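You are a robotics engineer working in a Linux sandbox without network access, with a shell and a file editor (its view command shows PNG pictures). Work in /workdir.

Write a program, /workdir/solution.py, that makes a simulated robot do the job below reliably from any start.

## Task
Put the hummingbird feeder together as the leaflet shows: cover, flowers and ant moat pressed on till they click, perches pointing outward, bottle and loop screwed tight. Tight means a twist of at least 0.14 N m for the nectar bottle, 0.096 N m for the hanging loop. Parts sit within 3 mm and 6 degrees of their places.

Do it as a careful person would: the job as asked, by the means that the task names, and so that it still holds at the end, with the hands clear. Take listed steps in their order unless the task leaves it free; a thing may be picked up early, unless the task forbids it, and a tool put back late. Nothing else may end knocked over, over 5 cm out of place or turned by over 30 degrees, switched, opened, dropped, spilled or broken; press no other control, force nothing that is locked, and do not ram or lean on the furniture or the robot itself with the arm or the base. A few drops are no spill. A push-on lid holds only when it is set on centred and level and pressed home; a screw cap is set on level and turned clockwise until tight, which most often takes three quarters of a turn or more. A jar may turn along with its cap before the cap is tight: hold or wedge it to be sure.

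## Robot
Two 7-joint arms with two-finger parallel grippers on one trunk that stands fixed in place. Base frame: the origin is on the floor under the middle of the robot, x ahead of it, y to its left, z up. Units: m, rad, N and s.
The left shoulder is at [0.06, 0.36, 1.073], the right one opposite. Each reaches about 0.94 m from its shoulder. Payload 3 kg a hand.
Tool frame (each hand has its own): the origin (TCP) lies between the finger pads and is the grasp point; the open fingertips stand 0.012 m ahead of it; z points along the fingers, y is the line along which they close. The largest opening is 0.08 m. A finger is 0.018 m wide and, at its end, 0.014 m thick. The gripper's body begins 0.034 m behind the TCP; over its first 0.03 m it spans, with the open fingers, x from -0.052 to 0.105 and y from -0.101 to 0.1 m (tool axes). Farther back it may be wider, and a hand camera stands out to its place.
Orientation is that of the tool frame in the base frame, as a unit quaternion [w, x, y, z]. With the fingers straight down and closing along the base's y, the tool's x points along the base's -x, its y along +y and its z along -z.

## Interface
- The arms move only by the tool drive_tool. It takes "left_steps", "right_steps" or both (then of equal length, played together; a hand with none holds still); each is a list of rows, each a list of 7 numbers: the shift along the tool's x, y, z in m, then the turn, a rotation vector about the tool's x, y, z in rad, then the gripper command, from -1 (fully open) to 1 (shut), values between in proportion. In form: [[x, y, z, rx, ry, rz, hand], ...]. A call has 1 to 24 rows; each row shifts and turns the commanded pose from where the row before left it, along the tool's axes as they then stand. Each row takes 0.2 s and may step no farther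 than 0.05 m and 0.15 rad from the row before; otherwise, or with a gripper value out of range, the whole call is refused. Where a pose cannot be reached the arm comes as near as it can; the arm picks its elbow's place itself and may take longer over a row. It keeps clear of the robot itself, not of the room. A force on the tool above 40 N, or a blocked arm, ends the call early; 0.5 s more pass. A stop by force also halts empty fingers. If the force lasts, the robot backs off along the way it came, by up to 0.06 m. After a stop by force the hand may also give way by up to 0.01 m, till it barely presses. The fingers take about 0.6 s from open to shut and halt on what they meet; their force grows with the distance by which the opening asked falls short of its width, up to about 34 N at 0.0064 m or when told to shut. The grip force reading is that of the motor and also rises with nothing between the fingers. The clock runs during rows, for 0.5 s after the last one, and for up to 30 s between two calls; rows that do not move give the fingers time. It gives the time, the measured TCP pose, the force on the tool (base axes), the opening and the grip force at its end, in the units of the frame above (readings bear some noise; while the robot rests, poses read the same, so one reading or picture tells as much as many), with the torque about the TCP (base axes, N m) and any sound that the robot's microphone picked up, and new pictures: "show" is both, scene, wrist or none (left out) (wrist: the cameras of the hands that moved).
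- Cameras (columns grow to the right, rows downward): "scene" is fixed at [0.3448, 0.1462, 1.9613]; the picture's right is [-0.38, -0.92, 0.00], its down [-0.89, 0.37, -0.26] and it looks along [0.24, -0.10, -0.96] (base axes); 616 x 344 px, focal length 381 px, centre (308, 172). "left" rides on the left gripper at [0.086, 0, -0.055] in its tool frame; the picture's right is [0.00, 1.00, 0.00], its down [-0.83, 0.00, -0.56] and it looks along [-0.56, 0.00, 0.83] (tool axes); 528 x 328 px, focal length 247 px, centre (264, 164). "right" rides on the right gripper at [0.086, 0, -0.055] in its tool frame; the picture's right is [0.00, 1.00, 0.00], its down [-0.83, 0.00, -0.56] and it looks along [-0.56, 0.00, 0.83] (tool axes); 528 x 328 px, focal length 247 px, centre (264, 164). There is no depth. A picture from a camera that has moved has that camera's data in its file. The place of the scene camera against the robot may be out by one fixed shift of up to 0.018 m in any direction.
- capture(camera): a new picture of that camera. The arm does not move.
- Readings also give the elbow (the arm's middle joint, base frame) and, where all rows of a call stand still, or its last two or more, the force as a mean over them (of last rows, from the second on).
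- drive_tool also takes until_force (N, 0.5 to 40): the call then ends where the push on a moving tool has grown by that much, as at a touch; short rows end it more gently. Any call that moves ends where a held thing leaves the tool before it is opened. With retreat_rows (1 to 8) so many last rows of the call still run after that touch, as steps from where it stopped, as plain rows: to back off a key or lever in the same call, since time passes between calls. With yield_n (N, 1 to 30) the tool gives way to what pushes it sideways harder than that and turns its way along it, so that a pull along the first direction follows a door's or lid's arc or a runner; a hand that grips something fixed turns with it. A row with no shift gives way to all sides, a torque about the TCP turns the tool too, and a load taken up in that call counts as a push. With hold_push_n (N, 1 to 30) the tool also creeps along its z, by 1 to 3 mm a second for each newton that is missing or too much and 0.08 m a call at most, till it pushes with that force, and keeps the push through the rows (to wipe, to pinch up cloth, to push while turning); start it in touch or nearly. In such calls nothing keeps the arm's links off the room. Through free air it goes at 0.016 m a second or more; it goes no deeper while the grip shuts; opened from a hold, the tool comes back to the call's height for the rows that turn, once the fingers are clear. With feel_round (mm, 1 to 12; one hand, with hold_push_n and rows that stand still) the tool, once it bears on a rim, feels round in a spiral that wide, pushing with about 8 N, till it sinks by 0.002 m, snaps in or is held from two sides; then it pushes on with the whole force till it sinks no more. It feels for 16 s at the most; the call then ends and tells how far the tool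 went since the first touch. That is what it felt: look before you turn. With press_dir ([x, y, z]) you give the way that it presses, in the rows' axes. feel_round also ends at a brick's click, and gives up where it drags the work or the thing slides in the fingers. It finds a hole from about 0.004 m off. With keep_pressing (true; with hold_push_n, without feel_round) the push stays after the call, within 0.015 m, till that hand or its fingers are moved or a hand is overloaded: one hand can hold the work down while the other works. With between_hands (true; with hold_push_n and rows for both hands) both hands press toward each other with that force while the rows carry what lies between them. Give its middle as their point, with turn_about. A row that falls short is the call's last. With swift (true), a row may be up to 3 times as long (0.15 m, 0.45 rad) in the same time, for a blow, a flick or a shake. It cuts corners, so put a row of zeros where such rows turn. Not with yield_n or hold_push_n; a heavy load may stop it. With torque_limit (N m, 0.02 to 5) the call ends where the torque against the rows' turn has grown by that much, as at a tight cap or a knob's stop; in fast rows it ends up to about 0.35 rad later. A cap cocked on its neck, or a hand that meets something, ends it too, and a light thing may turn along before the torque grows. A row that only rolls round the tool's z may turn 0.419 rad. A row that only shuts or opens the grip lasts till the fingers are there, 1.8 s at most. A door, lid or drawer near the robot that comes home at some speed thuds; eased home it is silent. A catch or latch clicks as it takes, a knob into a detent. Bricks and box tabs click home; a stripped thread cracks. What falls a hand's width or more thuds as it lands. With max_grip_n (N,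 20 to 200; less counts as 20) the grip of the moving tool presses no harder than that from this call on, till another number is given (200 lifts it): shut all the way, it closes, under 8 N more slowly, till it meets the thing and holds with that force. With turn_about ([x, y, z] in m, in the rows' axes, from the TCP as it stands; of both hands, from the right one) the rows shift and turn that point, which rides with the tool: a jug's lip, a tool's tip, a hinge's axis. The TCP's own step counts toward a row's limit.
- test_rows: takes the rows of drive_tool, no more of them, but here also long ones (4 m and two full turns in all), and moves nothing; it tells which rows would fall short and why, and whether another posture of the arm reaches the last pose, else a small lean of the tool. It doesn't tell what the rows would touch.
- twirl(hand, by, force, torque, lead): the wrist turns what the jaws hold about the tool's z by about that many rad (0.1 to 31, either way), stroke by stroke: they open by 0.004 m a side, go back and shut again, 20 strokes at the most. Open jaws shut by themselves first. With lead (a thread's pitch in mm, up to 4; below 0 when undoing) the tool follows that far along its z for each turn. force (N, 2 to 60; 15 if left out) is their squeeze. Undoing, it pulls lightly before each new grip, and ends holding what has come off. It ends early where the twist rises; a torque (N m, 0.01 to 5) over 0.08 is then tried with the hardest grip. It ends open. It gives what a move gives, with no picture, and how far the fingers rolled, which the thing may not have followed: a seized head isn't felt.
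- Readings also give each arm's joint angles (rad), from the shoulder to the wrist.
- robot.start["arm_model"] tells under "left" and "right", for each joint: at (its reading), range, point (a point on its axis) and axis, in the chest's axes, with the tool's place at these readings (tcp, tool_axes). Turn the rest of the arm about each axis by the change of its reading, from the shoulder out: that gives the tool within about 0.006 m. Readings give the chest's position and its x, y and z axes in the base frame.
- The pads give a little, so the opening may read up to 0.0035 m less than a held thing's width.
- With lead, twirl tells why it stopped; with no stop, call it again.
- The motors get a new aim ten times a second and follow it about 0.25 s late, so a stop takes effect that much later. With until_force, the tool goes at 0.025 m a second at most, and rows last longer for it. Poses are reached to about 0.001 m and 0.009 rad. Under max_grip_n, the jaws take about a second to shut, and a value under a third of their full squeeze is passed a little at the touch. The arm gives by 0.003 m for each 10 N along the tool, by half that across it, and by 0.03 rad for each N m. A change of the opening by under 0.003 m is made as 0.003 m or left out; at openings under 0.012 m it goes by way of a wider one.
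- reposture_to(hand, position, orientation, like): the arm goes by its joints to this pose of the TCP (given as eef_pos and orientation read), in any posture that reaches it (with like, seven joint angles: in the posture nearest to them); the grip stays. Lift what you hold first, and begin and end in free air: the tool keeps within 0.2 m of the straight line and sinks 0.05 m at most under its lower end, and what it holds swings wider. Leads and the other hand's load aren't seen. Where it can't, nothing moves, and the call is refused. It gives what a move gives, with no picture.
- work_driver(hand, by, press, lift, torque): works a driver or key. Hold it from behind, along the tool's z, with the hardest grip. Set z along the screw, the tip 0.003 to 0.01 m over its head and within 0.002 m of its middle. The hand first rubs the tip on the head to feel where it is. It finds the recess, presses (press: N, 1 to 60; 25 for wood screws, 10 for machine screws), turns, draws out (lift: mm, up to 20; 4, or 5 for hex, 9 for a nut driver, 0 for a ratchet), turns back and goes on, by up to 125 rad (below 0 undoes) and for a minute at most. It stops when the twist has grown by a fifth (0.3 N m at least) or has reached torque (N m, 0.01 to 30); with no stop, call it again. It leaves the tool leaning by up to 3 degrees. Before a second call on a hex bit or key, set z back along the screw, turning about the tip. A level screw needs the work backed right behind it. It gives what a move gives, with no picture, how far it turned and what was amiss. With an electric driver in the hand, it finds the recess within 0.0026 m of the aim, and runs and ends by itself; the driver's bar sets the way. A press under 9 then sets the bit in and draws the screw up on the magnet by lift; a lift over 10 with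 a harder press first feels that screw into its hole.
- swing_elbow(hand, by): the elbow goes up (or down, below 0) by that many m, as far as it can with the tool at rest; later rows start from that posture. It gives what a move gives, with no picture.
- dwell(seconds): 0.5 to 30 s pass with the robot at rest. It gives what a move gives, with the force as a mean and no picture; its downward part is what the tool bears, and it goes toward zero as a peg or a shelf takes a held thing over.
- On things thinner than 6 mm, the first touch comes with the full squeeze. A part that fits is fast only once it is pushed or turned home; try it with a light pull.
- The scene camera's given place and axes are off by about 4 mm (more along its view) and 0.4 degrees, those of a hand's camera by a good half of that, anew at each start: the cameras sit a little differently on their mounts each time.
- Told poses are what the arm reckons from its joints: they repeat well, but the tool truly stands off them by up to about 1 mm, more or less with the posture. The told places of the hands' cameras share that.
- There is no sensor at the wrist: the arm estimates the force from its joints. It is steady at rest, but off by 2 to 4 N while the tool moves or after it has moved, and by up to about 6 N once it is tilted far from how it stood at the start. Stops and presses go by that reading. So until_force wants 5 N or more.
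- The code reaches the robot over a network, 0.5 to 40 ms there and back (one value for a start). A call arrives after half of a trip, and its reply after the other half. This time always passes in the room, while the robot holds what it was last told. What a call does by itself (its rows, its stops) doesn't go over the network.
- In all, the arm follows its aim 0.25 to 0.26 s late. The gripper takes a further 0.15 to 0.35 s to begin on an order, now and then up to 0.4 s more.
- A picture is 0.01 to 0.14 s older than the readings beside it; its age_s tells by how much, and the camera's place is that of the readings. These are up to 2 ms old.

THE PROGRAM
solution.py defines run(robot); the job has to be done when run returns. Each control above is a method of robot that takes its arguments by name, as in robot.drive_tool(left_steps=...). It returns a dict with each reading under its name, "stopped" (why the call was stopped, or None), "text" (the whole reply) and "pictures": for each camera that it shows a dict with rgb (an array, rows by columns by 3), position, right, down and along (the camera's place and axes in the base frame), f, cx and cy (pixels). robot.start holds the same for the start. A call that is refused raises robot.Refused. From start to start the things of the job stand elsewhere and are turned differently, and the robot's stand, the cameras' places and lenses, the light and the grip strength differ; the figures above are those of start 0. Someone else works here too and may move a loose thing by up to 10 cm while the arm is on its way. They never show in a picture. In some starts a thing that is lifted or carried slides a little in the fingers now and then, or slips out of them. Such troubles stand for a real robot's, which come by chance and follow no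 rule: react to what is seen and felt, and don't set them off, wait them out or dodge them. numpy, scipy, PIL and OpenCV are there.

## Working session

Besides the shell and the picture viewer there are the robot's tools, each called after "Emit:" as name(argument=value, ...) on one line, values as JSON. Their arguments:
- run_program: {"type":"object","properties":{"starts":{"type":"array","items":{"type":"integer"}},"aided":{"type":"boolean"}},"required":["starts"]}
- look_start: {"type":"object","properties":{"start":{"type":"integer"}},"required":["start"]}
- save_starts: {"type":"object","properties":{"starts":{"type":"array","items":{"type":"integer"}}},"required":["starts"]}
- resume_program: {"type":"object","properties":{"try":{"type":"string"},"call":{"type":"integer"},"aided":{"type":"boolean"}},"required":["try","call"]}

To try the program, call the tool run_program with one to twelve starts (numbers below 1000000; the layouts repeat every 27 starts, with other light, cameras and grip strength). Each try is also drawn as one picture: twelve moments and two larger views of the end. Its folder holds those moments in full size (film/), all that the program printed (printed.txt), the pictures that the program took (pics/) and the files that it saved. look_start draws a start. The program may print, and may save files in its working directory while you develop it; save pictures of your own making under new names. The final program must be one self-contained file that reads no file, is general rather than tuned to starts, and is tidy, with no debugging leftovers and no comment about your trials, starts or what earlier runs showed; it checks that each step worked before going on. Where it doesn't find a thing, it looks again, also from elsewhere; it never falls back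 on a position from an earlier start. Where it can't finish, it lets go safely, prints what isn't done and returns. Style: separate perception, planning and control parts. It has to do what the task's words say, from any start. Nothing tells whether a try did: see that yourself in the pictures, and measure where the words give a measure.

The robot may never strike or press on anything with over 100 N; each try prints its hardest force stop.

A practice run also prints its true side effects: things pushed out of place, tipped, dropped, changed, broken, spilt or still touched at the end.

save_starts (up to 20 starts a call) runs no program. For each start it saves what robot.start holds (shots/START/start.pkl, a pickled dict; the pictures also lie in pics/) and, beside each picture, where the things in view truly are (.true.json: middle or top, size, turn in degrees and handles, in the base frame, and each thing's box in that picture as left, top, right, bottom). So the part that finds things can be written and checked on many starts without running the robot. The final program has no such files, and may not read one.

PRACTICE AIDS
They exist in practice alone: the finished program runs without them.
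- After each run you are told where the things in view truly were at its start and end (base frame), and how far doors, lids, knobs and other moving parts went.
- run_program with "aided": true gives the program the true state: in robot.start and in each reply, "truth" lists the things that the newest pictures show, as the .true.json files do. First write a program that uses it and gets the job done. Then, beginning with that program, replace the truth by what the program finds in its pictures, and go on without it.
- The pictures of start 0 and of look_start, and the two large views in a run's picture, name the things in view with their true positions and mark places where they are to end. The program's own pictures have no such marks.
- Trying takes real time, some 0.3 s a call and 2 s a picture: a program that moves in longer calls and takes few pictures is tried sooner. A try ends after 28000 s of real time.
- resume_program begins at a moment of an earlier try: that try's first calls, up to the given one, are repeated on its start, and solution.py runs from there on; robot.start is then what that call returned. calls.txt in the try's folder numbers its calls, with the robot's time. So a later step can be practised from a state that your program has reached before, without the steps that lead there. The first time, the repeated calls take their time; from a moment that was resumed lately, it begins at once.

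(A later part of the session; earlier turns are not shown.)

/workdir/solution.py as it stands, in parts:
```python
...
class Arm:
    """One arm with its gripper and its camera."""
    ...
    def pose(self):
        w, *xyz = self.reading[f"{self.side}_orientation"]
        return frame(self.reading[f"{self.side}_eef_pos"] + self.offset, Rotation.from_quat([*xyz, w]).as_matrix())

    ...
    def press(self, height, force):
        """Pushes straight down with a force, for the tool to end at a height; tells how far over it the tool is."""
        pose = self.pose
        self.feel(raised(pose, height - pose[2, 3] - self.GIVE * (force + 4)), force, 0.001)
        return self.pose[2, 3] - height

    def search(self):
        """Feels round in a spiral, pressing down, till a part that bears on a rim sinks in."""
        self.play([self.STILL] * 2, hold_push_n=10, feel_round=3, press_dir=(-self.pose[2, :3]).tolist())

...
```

```bash
cd /workdir/dev; wc -l src/*; cat src/50_job.py
```

```text
   118 src/00_geometry.py
   201 src/10_parts.py
   869 src/20_perception.py
   658 src/30_planning.py
   152 src/40_control.py
   429 src/50_job.py
  2427 total
Load = namedtuple("Load", "arm part grasp origin")      # the origin is the tool's pose at the pick

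SETBACKS = (Trouble, ValueError, cv2.error)     # the last two come from a picture that has nothing to measure


class Job:
    # Places of a hand from its shoulder: ahead, inward, up.
    STATIONS = ((0.42, -0.04, 0.10), (0.60, -0.04, 0.14), (0.60, 0.21, 0.14), (0.42, 0.21, 0.10))
    MORE_STATIONS = ((0.33, 0.08, 0.16), (0.50, -0.12, 0.18), (0.66, 0.08, 0.15), (0.52, 0.36, 0.16))
    PARKING = (0.36, -0.05, 0.09)
    MOST_SETBACKS = 12      # while one part is put in its place
    MOST_STEPS = 200
    MOST_SKEW = 2.5         # that is left to a perch

    def __init__(self, robot):
        self.arms = {side: Arm(robot, side) for side in ("left", "right")}
        self.scene = self.planner = self.load = None
        self.active = None      # the arm that is out of its parking place
        self.witness = None     # the arm that has just measured the feeder
        self.screwed = 0.0      # how far the part that was last put on has been screwed
        self.tight = []
        self.trimmed = []       # the perches that have been seen to since the feeder was last touched
        self.spare_turns = 4    # quarter turns of the whole feeder, to get at a crooked perch
        self.turn_owed = 0.0    # how far at least the feeder is still to be turned for that
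        self.setbacks = Counter()       # by the number of parts that were in place

    # ------------------------------------------------------------ the order of work

    def assemble(self):
        for _ in range(self.MOST_STEPS):
            try:
                if not self.advance():
                    return
            except SETBACKS as trouble:
                self.recover(trouble)
        raise Trouble("the work makes no headway")

    def undone(self):
        """The kinds of parts that are not yet all in place and tight."""
        return [kind for kind in KINDS if not self.scene or len(self.scene.fitted(kind)) < kind.count
                or kind in TOP_GRIPS and self.scene.fitted(kind)[0] not in self.tight]

    def advance(self):
        """Does the next step of the leaflet; tells whether there was one."""
        if self.scene is None:
            self.survey()
        if self.scene.site is None:
            self.scene.site = self.planner.choose_site()
            for loop in self.scene.lying(LOOP):     # from afar it is hard to tell which way it lies
                loop.doubtful = all(apart(loop.middle, arm.reach.shoulder) > 0.8 for arm in self.arms.values())
        doubtful, undone = [part for part in self.scene.loose if part.doubtful], self.undone()
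        if doubtful:
            self.inspect(doubtful[0])
        elif undone and self.scene.lying(undone[0]):
            self.carry_out(self.planner.next_move(undone[0]))
        elif undone:
            self.tighten(self.scene.fitted(undone[0])[0])
        elif jolted := [perch for perch in self.scene.fitted(PERCH) if perch not in self.trimmed]:
            self.trim(jolted[0])
        else:
            self.park()
            return False
        return True

    def recover(self, trouble):
        """Empties the hand and takes stock again."""
        stage = len(self.scene.feeder) if self.scene else 0
        while self.setbacks[stage] < self.MOST_SETBACKS:
            self.setbacks[stage] += 1
            print(f"Setback: {trouble}. Looking again.")
            try:
                self.let_go()
                self.survey()
                return
            except SETBACKS as further:
                trouble = further
        raise trouble

    def let_go(self):
        """Puts back what is held, opens the hand and draws it away."""
        arm = self.active
        if arm is None:
            return
        arm.play([arm.STILL] * 5)       # emptied fingers take a moment to shut
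        if self.load and arm.holds(self.load.grasp.width):
            arm.play(arm.steps([raised(arm.pose, 0.03)]))
            self.travel(arm, raised(self.load.origin, Planner.HOVER))
            arm.feel(self.load.origin, 7, 0.003)
        self.load = None
        arm.set_opening(min(arm.width + 0.012, FULL_OPENING) if arm.opening == 0 else arm.opening)
        if self.scene and arm.pose[2, 3] < self.scene.top.height + 0.24:
            arm.play(arm.steps([backed(arm.pose, 0.05)]))
        self.park()

    # ------------------------------------------------------------ getting about

    def travel(self, arm, goal, opening=None):
        if self.active is not arm:
            self.park()
        self.active = arm
        arm.opening = opening or arm.opening
        if not self.load:
            arm.lift_elbow()
        if self.scene is None:
            arm.follow(arm.reach.between(arm.pose, goal))
            return
        boxes, carried = gripper_boxes(opening or arm.width), [self.load.part] if self.load else []
        if self.load:
            points = moved(inverse(self.load.grasp.pose), self.load.part.kind.points)
            boxes = np.r_[boxes, [np.c_[points.min(axis=0), points.max(axis=0)]]]
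        arm.follow(self.planner.obstacles(*carried).route(arm.reach, arm.pose, goal, boxes, bool(carried)) or [goal])

    def park(self):
        if self.active:
            self.travel(self.active, self.active.reach.station(*self.PARKING), FULL_OPENING)
            self.active.unwind()
        self.active = None

    # ------------------------------------------------------------ looking

    def survey(self):
        """Finds everything from above, and from more places if something is missing."""
        views, self.witness = [], None
        for stations in (self.STATIONS, self.MORE_STATIONS):
            for arm in self.arms.values():
                for station in stations:
                    self.travel(arm, arm.reach.station(*station), FULL_OPENING)
                    views.append(arm.look())
            try:
                if self.scene is None or self.scene.site is None:
                    self.scene = Scene(find_top(views))
                    self.planner = Planner(self.scene, [arm.reach for arm in self.arms.values()])
            except Trouble:
                if stations is self.MORE_STATIONS:
                    raise
                continue
            self.scene.take_stock(views)
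            if not self.scene.missing():
                return
        if self.scene.site is None:
            raise Trouble(f"not in sight: {', '.join(kind.name for kind in self.scene.missing())}")
        self.scene.find_strays(views)

    def look_from(self, arm, poses):
        views = []
        for pose in poses:
            self.travel(arm, pose, FULL_OPENING)
            views.append(arm.look(self.scene.top))
        return views

    def inspect(self, part):
        """Looks at a part from several sides, with the arm that is nearer unless the other sees much more of it."""
        arm, poses = max(((arm, self.planner.viewpoints(arm.reach, part)) for arm in self.arms.values()),
                         key=lambda choice: len(choice[1]) + 2 * choice[0].calibrated
                         - 5 * apart(choice[0].reach.shoulder, part.middle))
        if not arm.calibrated:
            self.calibrate(arm)
        self.scene.inspect(self.look_from(arm, poses[::2] if len(poses) > 6 else poses), part)

    def calibrate(self, arm):
        """Measures how the camera sits on the hand, and the height of the top, from views all about a part."""
        scene = self.scene
        targets = (scene.fitted(COVER) or scene.fitted(BASE)) + [
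            part for part in scene.loose if not (part.doubtful or part.askew or part.kind in (BOTTLE, LOOP))]
        choices = [(part, poses) for part in targets if len(poses := self.planner.viewpoints(arm.reach, part)) >= 5]
        if not choices:
            return False
        target, poses = max(choices, key=lambda choice: len(choice[1]) + 60 * choice[0].kind.radius)
        views = self.look_from(arm, poses)
        with contextlib.suppress(Trouble):      # a camera that is far off its told place fits only all views together
            (scene.measure if target in scene.loose else scene.measure_feeder)(views[0], target)
        fit = fit_outlines(views, [target], scene.others(target), target.pose, (0.01, 0.01, 0.005, 0, 0, 0.05),
                           (8, 8, 5, 3, 2, 2), (0.002,) * 3 + (0.005,) * 3)
        if fit.support < 0.6:
            raise Trouble(f"the {target.kind.name} is not where it was")
        arm.mount, arm.calibrated = arm.mount @ fit.mount, True
        arm.offset = arm.offset - fit.motion[2, 3] * Z
        return True

    def look_at_feeder(self, arm):
        cover = self.scene.fitted(COVER)[0]
        for view in self.look_from(arm, self.planner.viewpoints(arm.reach, cover)[:1]):
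            self.scene.measure_feeder(view, cover)
        self.witness = arm

    def check_load(self, view):
        """Measures how the held part sits between the fingers."""
        arm, part, grasp, _ = self.load
        part.pose = arm.pose @ inverse(grasp.pose)
        part.pose = measure_held(view, part, arm.pose, self.scene.others(part))
        self.load = self.load._replace(grasp=grasp._replace(pose=inverse(part.pose) @ arm.pose))

    # ------------------------------------------------------------ moving a part

    def carry_out(self, move):
        arm, part = self.arms[move.reach.side], move.part
        if not arm.calibrated and self.calibrate(arm):
            return
        if move.seated and part.kind in (BOTTLE, MOAT, LOOP) and self.witness is not arm:   # held, they hide the feeder
            self.look_at_feeder(arm)
            return
        expected, part.doubtful = part.pose, True       # till the move has come to a good end
        self.travel(arm, backed(expected @ move.grasp.pose, Planner.STANDOFF), move.grasp.opening)
        try:
            self.scene.measure(arm.look(self.scene.top), part)
        except Trouble:
            arm.reach.shunned.append(expected @ move.grasp.pose)
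            raise
        if not (within(expected, part.pose, 0.015, 20) and self.planner.allows(move)):
            part.doubtful = False
            return
        if move.grasp.width == 0:
            self.drag(arm, part, move.grasp, (move.goal - expected)[:3, 3])
            return
        self.pick(arm, part, move.grasp)
        self.travel(arm, raised(move.goal @ move.grasp.pose, Planner.HOVER))
        self.witness, self.trimmed = None, []
        if move.seated and part.kind is not BASE:
            self.seat(move.goal)
        else:
            self.lay(move.goal)
        if move.seated:
            self.scene.count_in(part)
            self.screwed = 0.0
        else:
            part.past.append(expected)
        released = arm.pose @ inverse(self.load.grasp.pose)
        self.release()
        if move.seated:
            self.scene.confirm(arm.look(self.scene.top), part)
            if part.kind is PERCH and apart(released[:3, 3], part.position) > 0.006:
                self.scene.count_out(part)
                raise Trouble("the perch has come down beside its peg")
        elif part.askew:        # how it has toppled remains to be seen
            part.pose = part.kind.laid(part.pose, self.scene.top.height)
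        else:
            part.pose = part.kind.laid(part.pose, self.scene.top.height)
            self.scene.measure(arm.look(self.scene.top), part)
            part.doubtful = False

    @staticmethod
    def approach(arm, tool, part):
        """Brings the open fingers along the tool's axis round a part."""
        arm.follow([backed(tool, 0.06), backed(tool, 0.035)], exact=True)
        if arm.feel(tool, 8, 0.004) > 0.003 and arm.feel(tool, 8) > 0.003:
            arm.reach.shunned.append(tool)
            raise Trouble(f"something is in the way at the {part.kind.name}")

    @staticmethod
    def drag(arm, part, grasp, shift):
        """Slides a part over the ground with a fingertip that presses on it or is hooked into it."""
        tool = part.pose @ grasp.pose
        arm.follow([backed(raised(tool, 0.015), 0.03), raised(tool, 0.015)], exact=True)
        if arm.press(tool[2, 3], 6) > 0.003:
            arm.press(tool[2, 3], 6)
        arm.slide(shift, pressing=arm.pose[2, 3] > tool[2, 3] - 0.002)
        part.pose = shifted(part.pose, shift / 2)       # how far it has followed remains to be seen
        arm.follow([raised(arm.pose, 0.02), backed(raised(arm.pose, 0.02), 0.04)])

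    def pick(self, arm, part, grasp):
        tool = part.pose @ grasp.pose
        self.approach(arm, tool, part)
        if not arm.grip(grasp.width):
            arm.reach.shunned.append(tool)
            raise Trouble(f"the fingers missed the {part.kind.name}")
        miss = inverse(tool) @ arm.pose     # of this, the pads take out what lies across them
        held = grasp.pose @ frame(miss[:3, 3] * (X + Z), rotation(rotation_vector(miss[:3, :3]) * Y))
        self.load = Load(arm, part, grasp._replace(pose=held), arm.pose)
        arm.follow([raised(arm.pose, 0.02)])

    def lay(self, goal):
        arm, part, grasp, _ = self.load
        tool = goal @ grasp.pose
        arm.follow([raised(tool, 0.03)], exact=True)
        if arm.feel(tool, 6, 0.003) > 0.004 and arm.feel(tool, 7) > 0.014:
            raise Trouble(f"something is in the way of the {part.kind.name}")
        part.pose = goal

    def seat(self, goal):
        """Puts the held part onto the one that takes it, and presses it home if it is one that clicks."""
        arm, part = self.load.arm, self.load.part
        joint = JOINTS[part.kind]
        onto = self.scene.fitted(joint.onto)[0]
        seat = inverse(onto.pose) @ goal
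        for _ in range(3):
            if part.kind is LOOP:       # from higher up, more of the moat shows beside the fingers
                arm.follow([raised(arm.pose, 0.027)])
            view = arm.look(self.scene.top)
            self.check_load(view)
            self.scene.measure_feeder(view, onto, [part])
            goal = onto.pose @ seat
            tool = goal @ self.load.grasp.pose
            if not self.planner.leaves_room(part, arm.reach, tool, self.load.grasp.opening):
                raise Trouble(f"the {part.kind.name} cannot be seated as it is held")
            arm.follow([raised(tool, joint.lead + 0.008)], exact=True)
            if self.insert(arm, tool[2, 3], joint):
                part.pose = goal
                return
            arm.follow([raised(arm.pose, 0.012), raised(tool, Planner.HOVER)])
        raise Trouble(f"the {part.kind.name} does not go on")

    @staticmethod
    def insert(arm, height, joint):
        """Lowers the tool to the height at which the part is home; tells whether the part went on."""
        arm.clicked, rest = False, height + joint.rest
        if all(arm.press(rest, force) > joint.entry - joint.rest for force in (6, 9)):
            arm.search()
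            if arm.pose[2, 3] > height + joint.entry and not arm.clicked:
                return False
        if not joint.clicks:
            if arm.press(rest, 9) > 0.0015:
                arm.press(rest, 16)
            return True
        for force in (14, 21, 28, 34):
            if not arm.clicked:
                arm.press(height, force)
        return arm.clicked

    def release(self):
        arm, _, grasp, _ = self.load
        self.load = None
        arm.set_opening(grasp.opening)
        clear = raised(arm.pose, 0.008)     # level fingers would brush the part below
        arm.follow([clear, clear, backed(clear, 0.045)])

    # ------------------------------------------------------------ screwing

    def tighten(self, part):
        """Screws a part on from above, stroke by stroke."""
        kind, joint, home = part.kind, JOINTS[part.kind], part.position.copy()
        unconfirmed = kind is LOOP      # it is easily knocked off till its thread has taken
        while self.screwed < 360 * (joint.turns + 2):
            reach, tool, stroke = self.planner.screwing(part, self.active and self.active.reach)
            arm = self.arms[reach.side]
            tool = self.grip_from_above(arm, tool, part, home, unconfirmed)
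            unconfirmed = False
            try:
                if self.turn_by(arm, part, stroke):
                    return
            finally:
                arm.unhand(TOP_GRIPS[kind].opening, joint.press)
                arm.follow([raised(frame(tool[:3, 3], arm.pose[:3, :3]), 0.035)])
        raise Trouble(f"the {kind.name} does not come tight")

    def grip_from_above(self, arm, tool, part, home, unconfirmed):
        """Grips a standing part, a little toward its home lest the feeder creep away; gives the tool's pose."""
        scene, top_grip = self.scene, TOP_GRIPS[part.kind]
        self.travel(arm, raised(tool, 0.035), top_grip.opening)
        view = arm.look(scene.top)
        scene.measure_feeder(view, scene.feeder[0])
        if unconfirmed:
            scene.confirm(view, part)
        homeward = np.clip(0.6 * (home - part.position), -0.0012, 0.0012)
        tool = shifted(tool, (part.position + homeward - tool[:3, 3]) * (X + Y))
        arm.follow([raised(tool, 0.03)], exact=True)
        if arm.feel(tool, 8, 0.004) > 0.003 and arm.feel(tool, 8) > 0.003:
            raise Trouble(f"something is in the way at the {part.kind.name}")
        if not arm.grip(top_grip.width):
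            raise Trouble(f"the fingers missed the {part.kind.name}")
        return tool

    def turn_by(self, arm, part, stroke):
        """Turns the gripped part; tells whether it is tight, as it is when the feeder turns along under the press."""
        scene, joint = self.scene, JOINTS[part.kind]
        top, full = scene.fitted(joint.onto)[0].position[2] + seats(part.kind)[0][2, 3], 360 * joint.turns
        run_up = 15 * int(np.clip((full - 45 - self.screwed) // 15, 0, stroke // 15))
        for angle in [run_up] * (run_up > 0) + [15] * ((stroke - run_up) // 15):
            arm.screw(angle, joint.press)
            slip = -scene.measure_feeder(arm.look(scene.top), scene.feeder[0])
            self.screwed += angle - slip
            part.pose = turned(part.pose, slip - angle)
            part.pose[2, 3] = top - joint.depth * min(self.screwed / full, 1)
            if angle == 15 and slip > 6 and arm.bearing > 0.7 * joint.press:
                self.tight.append(part)
                self.turn_owed -= slip
                if part.kind is not LOOP or self.turn_owed <= 0 and scene.stands_diagonally():
                    return True
        return False

    # ------------------------------------------------------------ the last touch

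    def trim(self, perch):
        """Looks whether a perch, which has some play on its peg, still points straight out; nudges it till it does."""
        scene, shortfalls, way = self.scene, Counter(), None        # of the nudges so far, by their way
        reach, outlook = self.planner.outlook(perch, self.active and self.active.reach)
        for tries_left in reversed(range(7)):
            scene.confirm(*self.look_from(self.arms[reach.side], [outlook]), perch)
            skew = scene.skew(perch)
            shortfalls[way] -= skew
            way = -np.sign(skew)
            if abs(skew) < self.MOST_SKEW or not tries_left or not self.nudge(perch, way, shortfalls[way] - skew):
                break
        self.trimmed.append(perch)
        if abs(skew) > 4.5 and self.spare_turns:     # tightening again brings it round to the arms
            self.spare_turns, self.turn_owed = self.spare_turns - 1, 45
            self.tight, self.trimmed = scene.fitted(BOTTLE), []

    def nudge(self, perch, way, angle):
        """Turns a perch with a fingertip against the end of its bar; tells whether an arm gets there."""
        move = self.planner.nudging(perch, way)
        if move.cost == math.inf:
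            return False
        arm, self.trimmed = self.arms[move.reach.side], []
        if not arm.calibrated:
            self.calibrate(arm)
        self.travel(arm, backed(move.part.pose @ move.grasp.pose, Planner.STANDOFF), move.grasp.opening)
        self.scene.confirm(arm.look(self.scene.top), perch)
        start = perch.pose @ frame(-way * Planner.NUDGE_GAP * Y) @ move.grasp.pose
        self.approach(arm, start, perch)
        arm.play(arm.steps([turned(perch.pose, angle) @ move.grasp.pose], 0.001))
        arm.follow([start, start, backed(start, Planner.STANDOFF)])
        perch.pose = turned(perch.pose, -self.scene.skew(perch))
        return True


def run(robot):
    job = Job(robot)
    try:
        job.assemble()
    except SETBACKS as trouble:
        undone = ", ".join(kind.name for kind in job.undone())
        print(f"Giving up: {trouble}. Not done: {undone or 'the last check of the perches'}.")
        try:
            job.let_go()
        except Trouble as further:
            print(f"The hands are not clear: {further}.")
    else:
        crooked = any(abs(job.scene.skew(perch)) > 6 for perch in job.scene.fitted(PERCH))
        print("Not done: a perch does not point straight out." if crooked else "The feeder is put together.")
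```

```bash
cd /workdir; cat dev/src/40_control.py; grep -n "JOINTS" -A12 dev/src/10_parts.py | head -60; ls -d runs/045* | head -20
```

```text
# ======================================================================================
# Control
# ======================================================================================

class Arm:
    """One arm with its gripper and its camera."""

    GIVE = 0.0003       # along the tool, for each newton
    STILL = [0.0] * 6

    def __init__(self, robot, side):
        self.robot, self.side, self.reach = robot, side, Reach(robot.start, side)
        self.reading = robot.start
        self.opening = FULL_OPENING     # as asked of the gripper
        self.clicked = False            # whether a click was heard since this was last cleared
        self.calibrated = False
        self.mount = np.eye(4)          # the camera's true pose in its told frame
        self.offset = np.zeros(3)       # from told positions to those of the scene

    @property
    def pose(self):
        w, *xyz = self.reading[f"{self.side}_orientation"]
        return frame(self.reading[f"{self.side}_eef_pos"] + self.offset, Rotation.from_quat([*xyz, w]).as_matrix())

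    @property
    def width(self):
        return self.reading[f"{self.side}_width"]

    @property
    def bearing(self):
        """The upward force on the tool."""
        return self.reading[f"{self.side}_wrist_force"][2]

    def look(self, top=None):
        picture = self.robot.capture(camera=self.side)["pictures"][self.side]
        axes = Rotation.from_matrix(np.c_[picture["right"], picture["down"], picture["along"]]).as_matrix()
        view = View(picture["rgb"], picture["f"], (picture["cx"], picture["cy"]),
                    frame(picture["position"] + self.offset, axes) @ self.mount,
                    [moved(self.pose, shape) for shape in finger_shapes(self.width)])
        if top:
            view.balance_on(top)
        return view

    def play(self, steps, openings=None, **options):
        """Runs steps of the tool, each with an opening of the fingers; tells why they were stopped, if they were."""
        rows = [[*map(float, step), float(np.clip(1 - 2 * opening / FULL_OPENING, -1, 1))]
                for step, opening in zip(steps, openings or itertools.repeat(self.opening))]
        for k in range(0, len(rows), 24):
            try:
                self.reading = self.robot.drive_tool(**{f"{self.side}_steps": rows[k:k + 24]}, **options)
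            except self.robot.Refused as refusal:
                raise Trouble(f"a move was refused: {refusal}") from refusal
            self.clicked |= "snap" in self.reading["text"]
            if stop := self.reading["stopped"]:
                if "left the tool" in stop:
                    raise Trouble(f"a part has slipped out of the {self.side} hand")
                return stop
        return None

    def steps(self, path, length=0.049):
        steps = []
        for start, goal in itertools.pairwise([self.pose, *path]):
            change = inverse(start) @ goal
            shift, spin = change[:3, 3], rotation_vector(change[:3, :3])
            count = math.ceil(max(np.linalg.norm(shift) / length, np.linalg.norm(spin) / 0.148, 1))
            steps += [[*shift @ rotation(spin * k / count) / count, *spin / count] for k in range(count)]
        return steps

    def follow(self, path, exact=False):
        """Goes through free air along poses, and corrects what is left at the last."""
        goal, tolerance = path[-1], (0.0003, 0.25) if exact else (0.003, 1.5)
        for _ in range(4):
            if stop := self.play(self.steps(path)):
                raise Trouble(f"the {self.side} arm was stopped: {stop}")
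            path = [goal]
            if within(self.pose, goal, *tolerance):
                return
        if not within(self.pose, goal, 0.003, 1.5):
            self.reach.shunned.append(goal)
            raise Trouble(f"the {self.side} arm falls short of its goal")

    def lift_elbow(self):
        """Brings the elbow back up if it has wandered aside."""
        pose = self.pose
        if np.linalg.norm(self.reach.posture(pose[:3, 3], pose[:3, 2]).elbow - self.reading[f"{self.side}_elbow"]) > 0.07:
            with contextlib.suppress(self.robot.Refused):
                self.reading = self.robot.swing_elbow(hand=self.side, by=0.3)

    def unwind(self):
        """Takes the arm back to its first posture if its shoulder has wound up."""
        first, now = (reading[f"{self.side}_joint angles"] for reading in (self.robot.start, self.reading))
        if abs(now[0] - first[0]) > 1.2:
            with contextlib.suppress(self.robot.Refused):
                self.reading = self.robot.reposture_to(
                    hand=self.side, position=list(self.reading[f"{self.side}_eef_pos"]),
                    orientation=list(self.reading[f"{self.side}_orientation"]), like=[*first[:6], now[6]])

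    def feel(self, goal, force, length=0.0015):
        """Goes slowly toward a pose till the push has grown by a force; tells how far short of it the tool is."""
        way = unit(goal[:3, 3] - self.pose[:3, 3])
        self.play(self.steps([goal], length), until_force=force)
        return (goal[:3, 3] - self.pose[:3, 3]) @ way

    def press(self, height, force):
        """Pushes straight down with a force, for the tool to end at a height; tells how far over it the tool is."""
        pose = self.pose
        self.feel(raised(pose, height - pose[2, 3] - self.GIVE * (force + 4)), force, 0.001)
        return self.pose[2, 3] - height

    def search(self):
        """Feels round in a spiral, pressing down, till a part that bears on a rim sinks in."""
        self.play([self.STILL] * 2, hold_push_n=10, feel_round=3, press_dir=(-self.pose[2, :3]).tolist())

    def slide(self, shift, pressing):
        """Moves slowly sideways, pressing down or not."""
        steps = self.steps([shifted(self.pose, shift)], 0.004)
        if pressing:
            self.play([self.STILL] * 3 + steps, hold_push_n=8, press_dir=(-self.pose[2, :3]).tolist())
        else:
            self.play(steps, until_force=12)

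    def set_opening(self, opening):
        self.opening = opening
        self.play([self.STILL])

    def close(self, width, opening):
        """Closes the fingers in small steps, so that they meet a thing of some width gently, and on to an opening."""
        openings = [*np.arange(self.opening - 0.0035, max(width - 0.005, opening + 0.003, 0.012), -0.0035), opening]
        self.opening = opening
        self.play([self.STILL] * len(openings), openings)

    def grip(self, width):
        """Shuts the fingers on a thing; tells whether it has about this width."""
        self.close(width, 0)
        return self.holds(width)

    def holds(self, width):
        return max(width - 0.007, 0.0008) < self.width < width + 0.003

    def screw(self, angle, press):
        """Turns clockwise about the tool's axis while pressing along it."""
        count = math.ceil(max(angle / 11, 4))
        turning = [[0, 0, 0, 0, 0, math.radians(angle) / count]] * count
        if stop := self.play([self.STILL] * 4 + turning, hold_push_n=press):
            raise Trouble(f"the {self.side} arm was stopped: {stop}")

    def unhand(self, opening, press):
        """Lets go after a pressing turn, and takes back what the press has wound up."""
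        self.set_opening(opening)
        self.play([[0, 0, -2 * self.GIVE * press - 0.004, 0, 0, 0]])


110:JOINTS = {PERCH: Joint(BASE, 0.0116, 0.009),
111-          COVER: Joint(BASE, 0.008, 0.005, 0.002, clicks=True),
112-          FLOWER: Joint(COVER, 0.0075, 0.0045, 0.0015, clicks=True),
113-          BOTTLE: Joint(COVER, 0.0092, 0.0046, depth=0.008, turns=2, press=22),
114-          MOAT: Joint(BOTTLE, 0.0105, 0.006, 0.0013, clicks=True),
115-          LOOP: Joint(MOAT, 0.007, 0.004, depth=0.003, turns=3, press=16)}
116-
117-
118-def seats(kind):
119-    """The poses at which a part may be put on, in the frame of the part it sits on."""
120-    if kind is PERCH:
121-        return [turn(Z, angle) @ frame((TAB_RADIUS, 0, 0.006)) for angle in range(0, 360, 90)]
122-    if kind is COVER:       # a little anticlockwise, as it gives way when the bottle is tightened
runs/045_start100
runs/045_start101
runs/045_start102
runs/045_start103
runs/045_start104
runs/045_start105
runs/045_start106
runs/045_start107
runs/045_start108
runs/045_start109
runs/045_start110
runs/045_start111
```

```bash
cd /workdir; ls runs/045_start107 | head; awk '$1+0>=505 && $1+0<=526' runs/045_start107/calls.txt | cut -c1-420; cat runs/045_start107/printed.txt
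```

```text
calls.txt
film
film.png
pics
printed.txt
solution.py
505 889.8 s drive_tool
506 891.7 s drive_tool
507 892.5 s drive_tool
508 898.0 s drive_tool
509 900.8 s drive_tool
510 901.5 s drive_tool
511 901.5 s capture
512 903.0 s drive_tool
513 903.8 s drive_tool
514 904.5 s drive_tool
515 905.2 s drive_tool
516 908.9 s drive_tool
517 910.7 s drive_tool
518 927.8 s drive_tool
519 929.8 s drive_tool
520 932.1 s drive_tool
521 933.2 s drive_tool
522 935.1 s drive_tool
523 935.1 s capture
524 937.4 s drive_tool
525 938.1 s drive_tool
526 939.0 s drive_tool
Setback: the loop is not seen in its place. Looking again.
Setback: no arm can get the loop to its place. Looking again.
Setback: no arm can get the loop to its place. Looking again.
Setback: no arm can get the loop to its place. Looking again.
Setback: no arm can get the loop to its place. Looking again.
Setback: no arm can get the loop to its place. Looking again.
Setback: no arm can get the loop to its place. Looking again.
Setback: no arm can get the loop to its place. Looking again.
Setback: no arm can get the loop to its place. Looking again.
Setback: no arm can get the loop to its place. Looking again.
Setback: no arm can get the loop to its place. Looking again.
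Setback: no arm can get the loop to its place. Looking again.
Giving up: no arm can get the loop to its place. Not done: loop.
```

```bash
cd /workdir; ls runs/045_start107/pics | awk -F_ '$1>=555 && $1<=575' | tr '\n' ' '; cat dev/build.py; sed -n 1,110p dev/src/10_parts.py
```

```text
559_right.json 559_right.png 571_right.json 571_right.png import glob,sys,base64
src=''.join(open(f).read() for f in sorted(glob.glob('/workdir/dev/src/*.py')))
open('/workdir/dev/prog.py','w').write(src.rstrip()+'\n')
if len(sys.argv)>1:
    tail=open(sys.argv[1]).read() if sys.argv[1]!='final' else ''
    if len(sys.argv)>2: tail=tail.replace('RESUME = None','RESUME = %r'%base64.b64encode(open(sys.argv[2],'rb').read()))
    open('/workdir/solution.py','w').write(src.rstrip()+'\n'+tail)
# ======================================================================================
# The parts of the kit and the gripper
# ======================================================================================

# A convex piece. Only the outlines of sharp pieces are used to measure a pose.
Solid = namedtuple("Solid", "points colour sharp", defaults=[True])

TAB_RADIUS = 0.0738     # of the square pegs on the base's four tabs
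PEG_RADIUS = 0.046      # of the four round pegs on the cover
PEG = lathe([(0.0035, 0.010), (0.0035, 0.017)], 24) + PEG_RADIUS * X
SOCKET = lathe([(0.0245, 0.010), (0.0245, 0.027)])      # of the cover, for the bottle
BAR_END, BAR_RADIUS = np.array([0.0265, 0.0155, 0.0025]), 0.0025     # of a perch
RING_HEIGHT = 0.0252    # of the middle of the loop's ring over the mouth of its nut
RING = [RING_HEIGHT * Z + 0.0115 * np.array([math.cos(a), 0, math.sin(a)]) for a in np.arange(17) * np.pi / 8]


class Kind:
    """A kind of part. Its origin is the middle of its underside as it sits in the feeder."""

    def __init__(self, name, count, colour, symmetry, solids, rest=np.eye(4), spins=(0,), hollow=None):
        self.name, self.count, self.colour, self.solids = name, count, colour, solids
        self.symmetry = symmetry    # the turn after which it looks the same as it lies; 0 if round
        self.rest = rest            # its pose as it lies, from the point of the top under its middle
        self.spins = spins          # the turns about its own axis in which it lies as well
        self.hollow = hollow        # tells by radius and height where the fingers can reach into it
        self.points = np.vstack([solid.points for solid in solids])
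        self.radius = np.linalg.norm(moved(rest, self.points)[:, :2], axis=1).max()

    @cached_property
    def cloud(self):
        """Points a few millimetres apart that fill the part."""
        random = np.random.default_rng(0)
        mixed = [self.points]
        for solid in self.solids:
            a, b = solid.points[random.integers(len(solid.points), size=(2, 3000))]
            mixed.append(a + (b - a) * random.random((3000, 1)))
        mixed = np.vstack(mixed)
        if self.hollow:
            mixed = mixed[~self.hollow(np.hypot(mixed[:, 0], mixed[:, 1]), mixed[:, 2])]
        step = 0.003 if self.radius < 0.035 else 0.007
        return mixed[np.unique(np.round(mixed / step), axis=0, return_index=True)[1]]

    @cached_property
    def middle(self):
        return self.cloud.mean(axis=0)

    @cached_property
    def rests(self):
        return np.array([self.rest @ turn(Z, spin) for spin in self.spins])

    def lean(self, up):
        """How far the part is from lying as it should, when these directions of its own frame point up."""
        return np.degrees(np.arccos(np.clip(up @ self.rests[:, 2, :3].T, -1, 1).max(axis=-1)))

    def toppled(self, ups):
        """The directions that point up once the part, let go with some others up, has come to rest."""
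        hull = self.points[ConvexHull(self.points).vertices] - self.middle
        for _ in range(100):
            lowest = hull[(ups @ hull.T).argmin(axis=1)]
            lever = lowest - ups * (lowest * ups).sum(axis=1, keepdims=True)
            ups = ups + 0.03 * lever / (np.linalg.norm(lever, axis=1, keepdims=True) + 0.0005)
            ups /= np.linalg.norm(ups, axis=1, keepdims=True)
        return ups

    def laid(self, pose, height):
        """The nearest pose in which the part lies as it should on a top at some height."""
        rest = self.rests[(self.rests[:, 2, :3] @ pose[2, :3]).argmax()]
        level = turn(Z, azimuth((pose @ inverse(rest))[:3, 0])) @ self.rest
        return shifted(level, (moved(pose, self.middle) - moved(level, self.middle)) * (X + Y) + height * Z)


BASE = Kind("base", 1, "red", 90, [
    Solid(lathe([(0.062, 0.025), (0.062, 0.0257)], 96), "red"),
    Solid(lathe([(0.056, 0.001), (0.0612, 0.010), (0.0615, 0.024)]), "red", False),
    *(Solid(tab, "red") for tab in around(box((0.05, 0.0812), (-0.0074, 0.0074), (0, 0.0059)), 4)),
    *(Solid(peg, "red") for peg in around(box((-0.0028, 0.0028), (-0.0028, 0.0028), (0.006, 0.0169))
                                          + TAB_RADIUS * X, 4))],
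    hollow=lambda radius, height: (height > 0.002) & (radius < 0.054 + 0.2 * height))
PERCH = Kind("perch", 4, "black", 360, [
    Solid(box((-0.0067, 0.0067), (-0.0068, 0.0068), (0.0002, 0.0166)), "black"),
    Solid(box((0, 0.0265), (-0.0021, 0.0021), (0.0004, 0.0045)), "black"),
    Solid(capsule(BAR_END * (1, -1, 1), BAR_END, BAR_RADIUS), "black")])
COVER = Kind("cover", 1, "red", 0, [
    Solid(lathe([(0.0628, 0.007), (0.0628, 0.008)], 96), "red"),
    Solid(lathe([(0.058, 0.001), (0.061, 0.010)]), "red", False),
    Solid(SOCKET, "red", False),
    *(Solid(peg, "red", False) for peg in around(PEG, 4))])
FLOWER = Kind("flower", 4, "yellow", 72, [
    Solid(lathe([(0.0088, 0.0003), (0.0088, 0.0113)], 32), "yellow"),
    *(Solid(petal, "yellow") for petal in around(lathe([(0.006, 0.0123), (0.006, 0.0141)], 24) + 0.0076 * X, 5))])
BOTTLE = Kind("bottle", 1, "clear", 360, [
    Solid(lathe([(0.0212, 0), (0.0212, 0.0194)]), "clear"),
    Solid(lathe([(0.0212, 0.0194), (0.028, 0.0306), (0.028, 0.0932), (0.0209, 0.1059)]), "clear"),
    Solid(lathe([(0.0136, 0.1059), (0.0136, 0.1085)]), "red"),
    Solid(lathe([(0.0035, 0.1085), (0.0035, 0.118)], 24), "red")],
    rest=frame((-0.059, 0, 0.0277)) @ turn(Y, 90), spins=range(0, 360, 5))
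MOAT = Kind("moat", 1, "green", 0, [
    Solid(lathe([(0.0216, 0), (0.024, 0.0043), (0.0249, 0.011), (0.0258, 0.0234)], 64), "green"),
    Solid(lathe([(0.003, 0.026), (0.003, 0.035)], 16), "metal", False)])
LOOP = Kind("loop", 1, "black", 360, [
    Solid(lathe([(0.0098, 0), (0.0098, 0.0113)], 24), "black"),
    *(Solid(capsule(a, b, 0.0026), "black") for a, b in zip(RING, RING[1:]))],
    rest=frame((-0.018, 0, 0.0133)) @ turn(Y, 106) @ turn(Z, 90), spins=(0, 12, -12, 24, -24, 180, 192, 168, 204, 156))
KINDS = (BASE, PERCH, COVER, FLOWER, BOTTLE, MOAT, LOOP)

# How a part joins the one it sits on. Lead, entry and rest are its heights over its seat when it first meets that
# part, when it has surely found its way, and when it has slid on. From there it is left, or pressed till it
# clicks, or screwed down by a depth in so many turns under a press.
Joint = namedtuple("Joint", "onto lead entry rest clicks depth turns press", defaults=[0, False, 0, 0, 0])
JOINTS = {PERCH: Joint(BASE, 0.0116, 0.009),
```

```bash
cd /workdir/dev; cat > probe.py <<'EOF'


def run(robot):
    arm = Arm(robot, "right")
    arm.opening = 0
    def show(tag):
        r = robot.capture(camera="right")
        s = robot.capture(camera="scene")
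        seen = {}
        for t in (r.get("truth") or []) + (s.get("truth") or []):
            seen[t.get("name")] = t
        print(tag, "tcp", np.round(arm.pose[:3, 3], 4), "z-axis", np.round(arm.pose[:3, 2], 3), "w", arm.width, "F", arm.reading["right_wrist_force"])
        for n, t in seen.items():
            if any(k in n for k in ("loop", "moat")):
                print("    ", {k: v for k, v in t.items() if k != "box"})
    show("start")
    height = arm.pose[2, 3] - 0.015
    print("height", height)
    print("p6", arm.press(height, 6)); show("press6")
    print("p9", arm.press(height, 9)); show("press9")
    arm.search(); print(arm.reading["text"][:600]); print("over", arm.pose[2, 3] - height); show("search")
    print("p9", arm.press(height, 9)); show("press9")
    print("p16", arm.press(height, 16)); show("press16")
EOF
python build.py probe.py; tail -5 ../solution.py
```

```text
    print("p6", arm.press(height, 6)); show("press6")
    print("p9", arm.press(height, 9)); show("press9")
    arm.search(); print(arm.reading["text"][:600]); print("over", arm.pose[2, 3] - height); show("search")
    print("p9", arm.press(height, 9)); show("press9")
    print("p16", arm.press(height, 16)); show("press16")
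```

Emit:
resume_program(try="045_start107", call=515, aided=true)

```text
start 107: the program ran to its end; ended at 932 s after 17 calls; force stops 0; side effects: feeder hanger is still touched; picture: runs/046_start107/film.png
truly, at the start (base frame, m): feeder base middle [0.728, -0.193, 0.898], turned -89.0 degrees; feeder perch middle [0.868, -0.112, 0.893], turned -100.0 degrees; feeder perch middle [0.626, 0.163, 0.893], turned -160.0 degrees; feeder perch middle [0.736, 0.206, 0.893], turned -168.0 degrees; feeder perch middle [0.663, 0.24, 0.893], turned -110.0 degrees; feeder cover middle [0.667, 0.054, 0.898], turned -96.0 degrees; feeder flower middle [0.697, -0.071, 0.892], turned -72.0 degrees; feeder flower middle [0.609, -0.05, 0.892], turned -153.0 degrees; feeder flower middle [0.6, 0.343, 0.892], turned 135.0 degrees; feeder flower middle [0.591, 0.277, 0.892], turned 167.0 degrees; nectar bottle middle [0.878, -0.349, 0.913], turned -32.0 degrees; ant moat middle [0.691, -0.44, 0.902], turned 4.0 degrees; hanging loop middle [0.751, -0.372, 0.893], turned 102.0 degrees; feeder leaflet middle [0.871, 0.164, 1.018], turned -90.0 degrees
truly, at the end (base frame, m): feeder base middle [0.659, 0.1, 0.898], turned 163.0 degrees; feeder perch middle [0.74, 0.075, 0.899], turned -18.0 degrees; feeder perch middle [0.634, 0.019, 0.9], turned -107.0 degrees; feeder perch middle [0.578, 0.125, 0.899], turned 165.0 degrees; feeder perch middle [0.684, 0.181, 0.899], turned 73.0 degrees; feeder cover middle [0.659, 0.1, 0.92], turned 164.0 degrees; feeder flower middle [0.647, 0.056, 0.923], turned -17.0 degrees; feeder flower middle [0.614, 0.113, 0.923], turned -160.0 degrees; feeder flower middle [0.672, 0.145, 0.923], turned 127.0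 degrees; feeder flower middle [0.704, 0.088, 0.923], turned 129.0 degrees; nectar bottle middle [0.659, 0.1, 0.976], turned -77.0 degrees; ant moat middle [0.659, 0.101, 1.042], turned 113.0 degrees; hanging loop middle [0.667, 0.086, 1.076], turned -170.0 degrees; feeder leaflet middle [0.871, 0.164, 1.018], turned -90.0 degrees; ribbon drawer middle [0.708, 0.153, 0.754], slid to 0.0 (shut 0.0, open 0.28)
truly, parts that move: gift tag drawer slides from 0 (shut) to 280 (open) mm: 0 at the start, 0 to 0 on the way, 0 at the end; streamer drawer slides from 0 (shut) to 280 (open) mm: 0 at the start, 0 to 0 on the way, 0 at the end; ribbon drawer slides from 0 (shut) to 280 (open) mm: 0 at the start, 0 to 0 on the way, 0 at the end; balloon drawer slides from 0 (shut) to 280 (open) mm: 0 at the start, 0 to 0 on the way, 0 at the end
re': [0.662, 0.091, 1.042], 'size': [0.052, 0.052, 0.035], 'yaw': 113.0, 'tilt': 0, 'foot_top_z': [1.025, 1.06]}
     {'name': 'hanging loop', 'centre': [0.665, 0.088, 1.08], 'size': [0.031, 0.02, 0.041], 'yaw': -161.0, 'tilt': 1, 'foot_top_z': [1.059, 1.101]}
p9 0.0039000000000000146
press9 tcp [0.6668 0.0831 1.0639] z-axis [-0.412  0.909 -0.07 ] w 0.0189 F [2.4, -0.8, 0.1]
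     {'name': 'ant moat', 'centre': [0.662, 0.091, 1.042], 'size': [0.052, 0.052, 0.035], 'yaw': 113.0, 'tilt': 0, 'foot_top_z': [1.025, 1.06]}
     {'name': 'hanging loop', 'centre': [0.664, 0.089, 1.08], 'size': [0.031, 0.02, 0.041], 'yaw': -161.0, 'tilt': 0, 'foot_top_z': [1.06, 1.101]}
clock: 927.9
left_eef_pos: [0.4187, 0.4096, 1.1645]
left_orientation: [0.0, 0.0, 1.0, 0.0]
left_wrist_force: [-1.2, -1.4, 0.5]
left_mean force: [-1.1, -1.32, 0.23]
left_ft_torque: [0.16, -0.2, -0.18]
left_width: 0.0799
left_gripper_force: 0.1
left_joint angles: [0.346, -0.682, -0.377, 2.417, -0.239, 1.375, 0.094]
left_elbow: [-0.061, 0.4358, 1.367]
right_eef_pos: [0.6666, 0.0863, 1.0631]
right_orientation: [-0.573, 0.401, 0.609, 0.375]
right_wrist_force: [1.5, 0.2, 7.9]
right_mean force: [2.31, -0.47, 7.75]
right_ft_torque: [-0.08, -0.06, 0.44]
right_width: 0.0189
right_gripper_force: 32.1
rig
over 0.0030999999999998806
search tcp [0.6666 0.0863 1.0631] z-axis [-0.397  0.916 -0.063] w 0.0189 F [1.5, 0.2, 7.9]
     {'name': 'ant moat', 'centre': [0.659, 0.1, 1.042], 'size': [0.052, 0.052, 0.035], 'yaw': 113.0, 'tilt': 0, 'foot_top_z': [1.025, 1.06]}
     {'name': 'hanging loop', 'centre': [0.665, 0.091, 1.08], 'size': [0.031, 0.02, 0.041], 'yaw': -163.0, 'tilt': 3, 'foot_top_z': [1.059, 1.101]}
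p9 0.0028999999999999027
press9 tcp [0.6669 0.0862 1.0629] z-axis [-0.414  0.908 -0.06 ] w 0.0189 F [2.3, -0.9, -0.2]
     {'name': 'ant moat', 'centre': [0.659, 0.1, 1.042], 'size': [0.052, 0.052, 0.035], 'yaw': 113.0, 'tilt': 0, 'foot_top_z': [1.025, 1.06]}
     {'name': 'hanging loop', 'centre': [0.665, 0.091, 1.08], 'size': [0.031, 0.02, 0.041], 'yaw': -162.0, 'tilt': 4, 'foot_top_z': [1.059, 1.101]}
p16 -0.00019999999999997797
press16 tcp [0.6672 0.0854 1.0598] z-axis [-0.416  0.907 -0.066] w 0.0185 F [1.3, -3.1, 11.3]
     {'name': 'ant moat', 'centre': [0.659, 0.101, 1.042], 'size': [0.052, 0.052, 0.035], 'yaw': 113.0, 'tilt': 0, 'foot_top_z': [1.025, 1.06]}
     {'name': 'hanging loop', 'centre': [0.667, 0.086, 1.076], 'size': [0.031, 0.02, 0.041], 'yaw': -170.0, 'tilt': 19, 'foot_top_z': [1.053, 1.1]}
```

```bash
cd /workdir; cp dev/solution_045.py solution.py; cut -c1-260 runs/046_start107/printed.txt | head -14
```

```text
start tcp [0.6669 0.0828 1.075 ] z-axis [-0.412  0.909 -0.065] w 0.0189 F [1.9, 1.0, 0.2]
     {'name': 'ant moat', 'centre': [0.662, 0.091, 1.042], 'size': [0.052, 0.052, 0.035], 'yaw': 113.0, 'tilt': 0, 'foot_top_z': [1.025, 1.06]}
     {'name': 'hanging loop', 'centre': [0.665, 0.088, 1.091], 'size': [0.031, 0.02, 0.041], 'yaw': -161.0, 'tilt': 1, 'foot_top_z': [1.071, 1.112]}
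height 1.06
p6 0.0039000000000000146
press6 tcp [0.6668 0.083  1.0639] z-axis [-0.413  0.908 -0.064] w 0.0189 F [2.1, -0.3, -0.1]
     {'name': 'ant moat', 'centre': [0.662, 0.091, 1.042], 'size': [0.052, 0.052, 0.035], 'yaw': 113.0, 'tilt': 0, 'foot_top_z': [1.025, 1.06]}
     {'name': 'hanging loop', 'centre': [0.665, 0.088, 1.08], 'size': [0.031, 0.02, 0.041], 'yaw': -161.0, 'tilt': 1, 'foot_top_z': [1.059, 1.101]}
p9 0.0039000000000000146
press9 tcp [0.6668 0.0831 1.0639] z-axis [-0.412  0.909 -0.07 ] w 0.0189 F [2.4, -0.8, 0.1]
     {'name': 'ant moat', 'centre': [0.662, 0.091, 1.042], 'size': [0.052, 0.052, 0.035], 'yaw': 113.0, 'tilt': 0, 'foot_top_z': [1.025, 1.06]}
     {'name': 'hanging loop', 'centre': [0.664, 0.089, 1.08], 'size': [0.031, 0.02, 0.041], 'yaw': -161.0, 'tilt': 0, 'foot_top_z': [1.06, 1.101]}
clock: 927.9
left_eef_pos: [0.4187, 0.4096, 1.1645]
```

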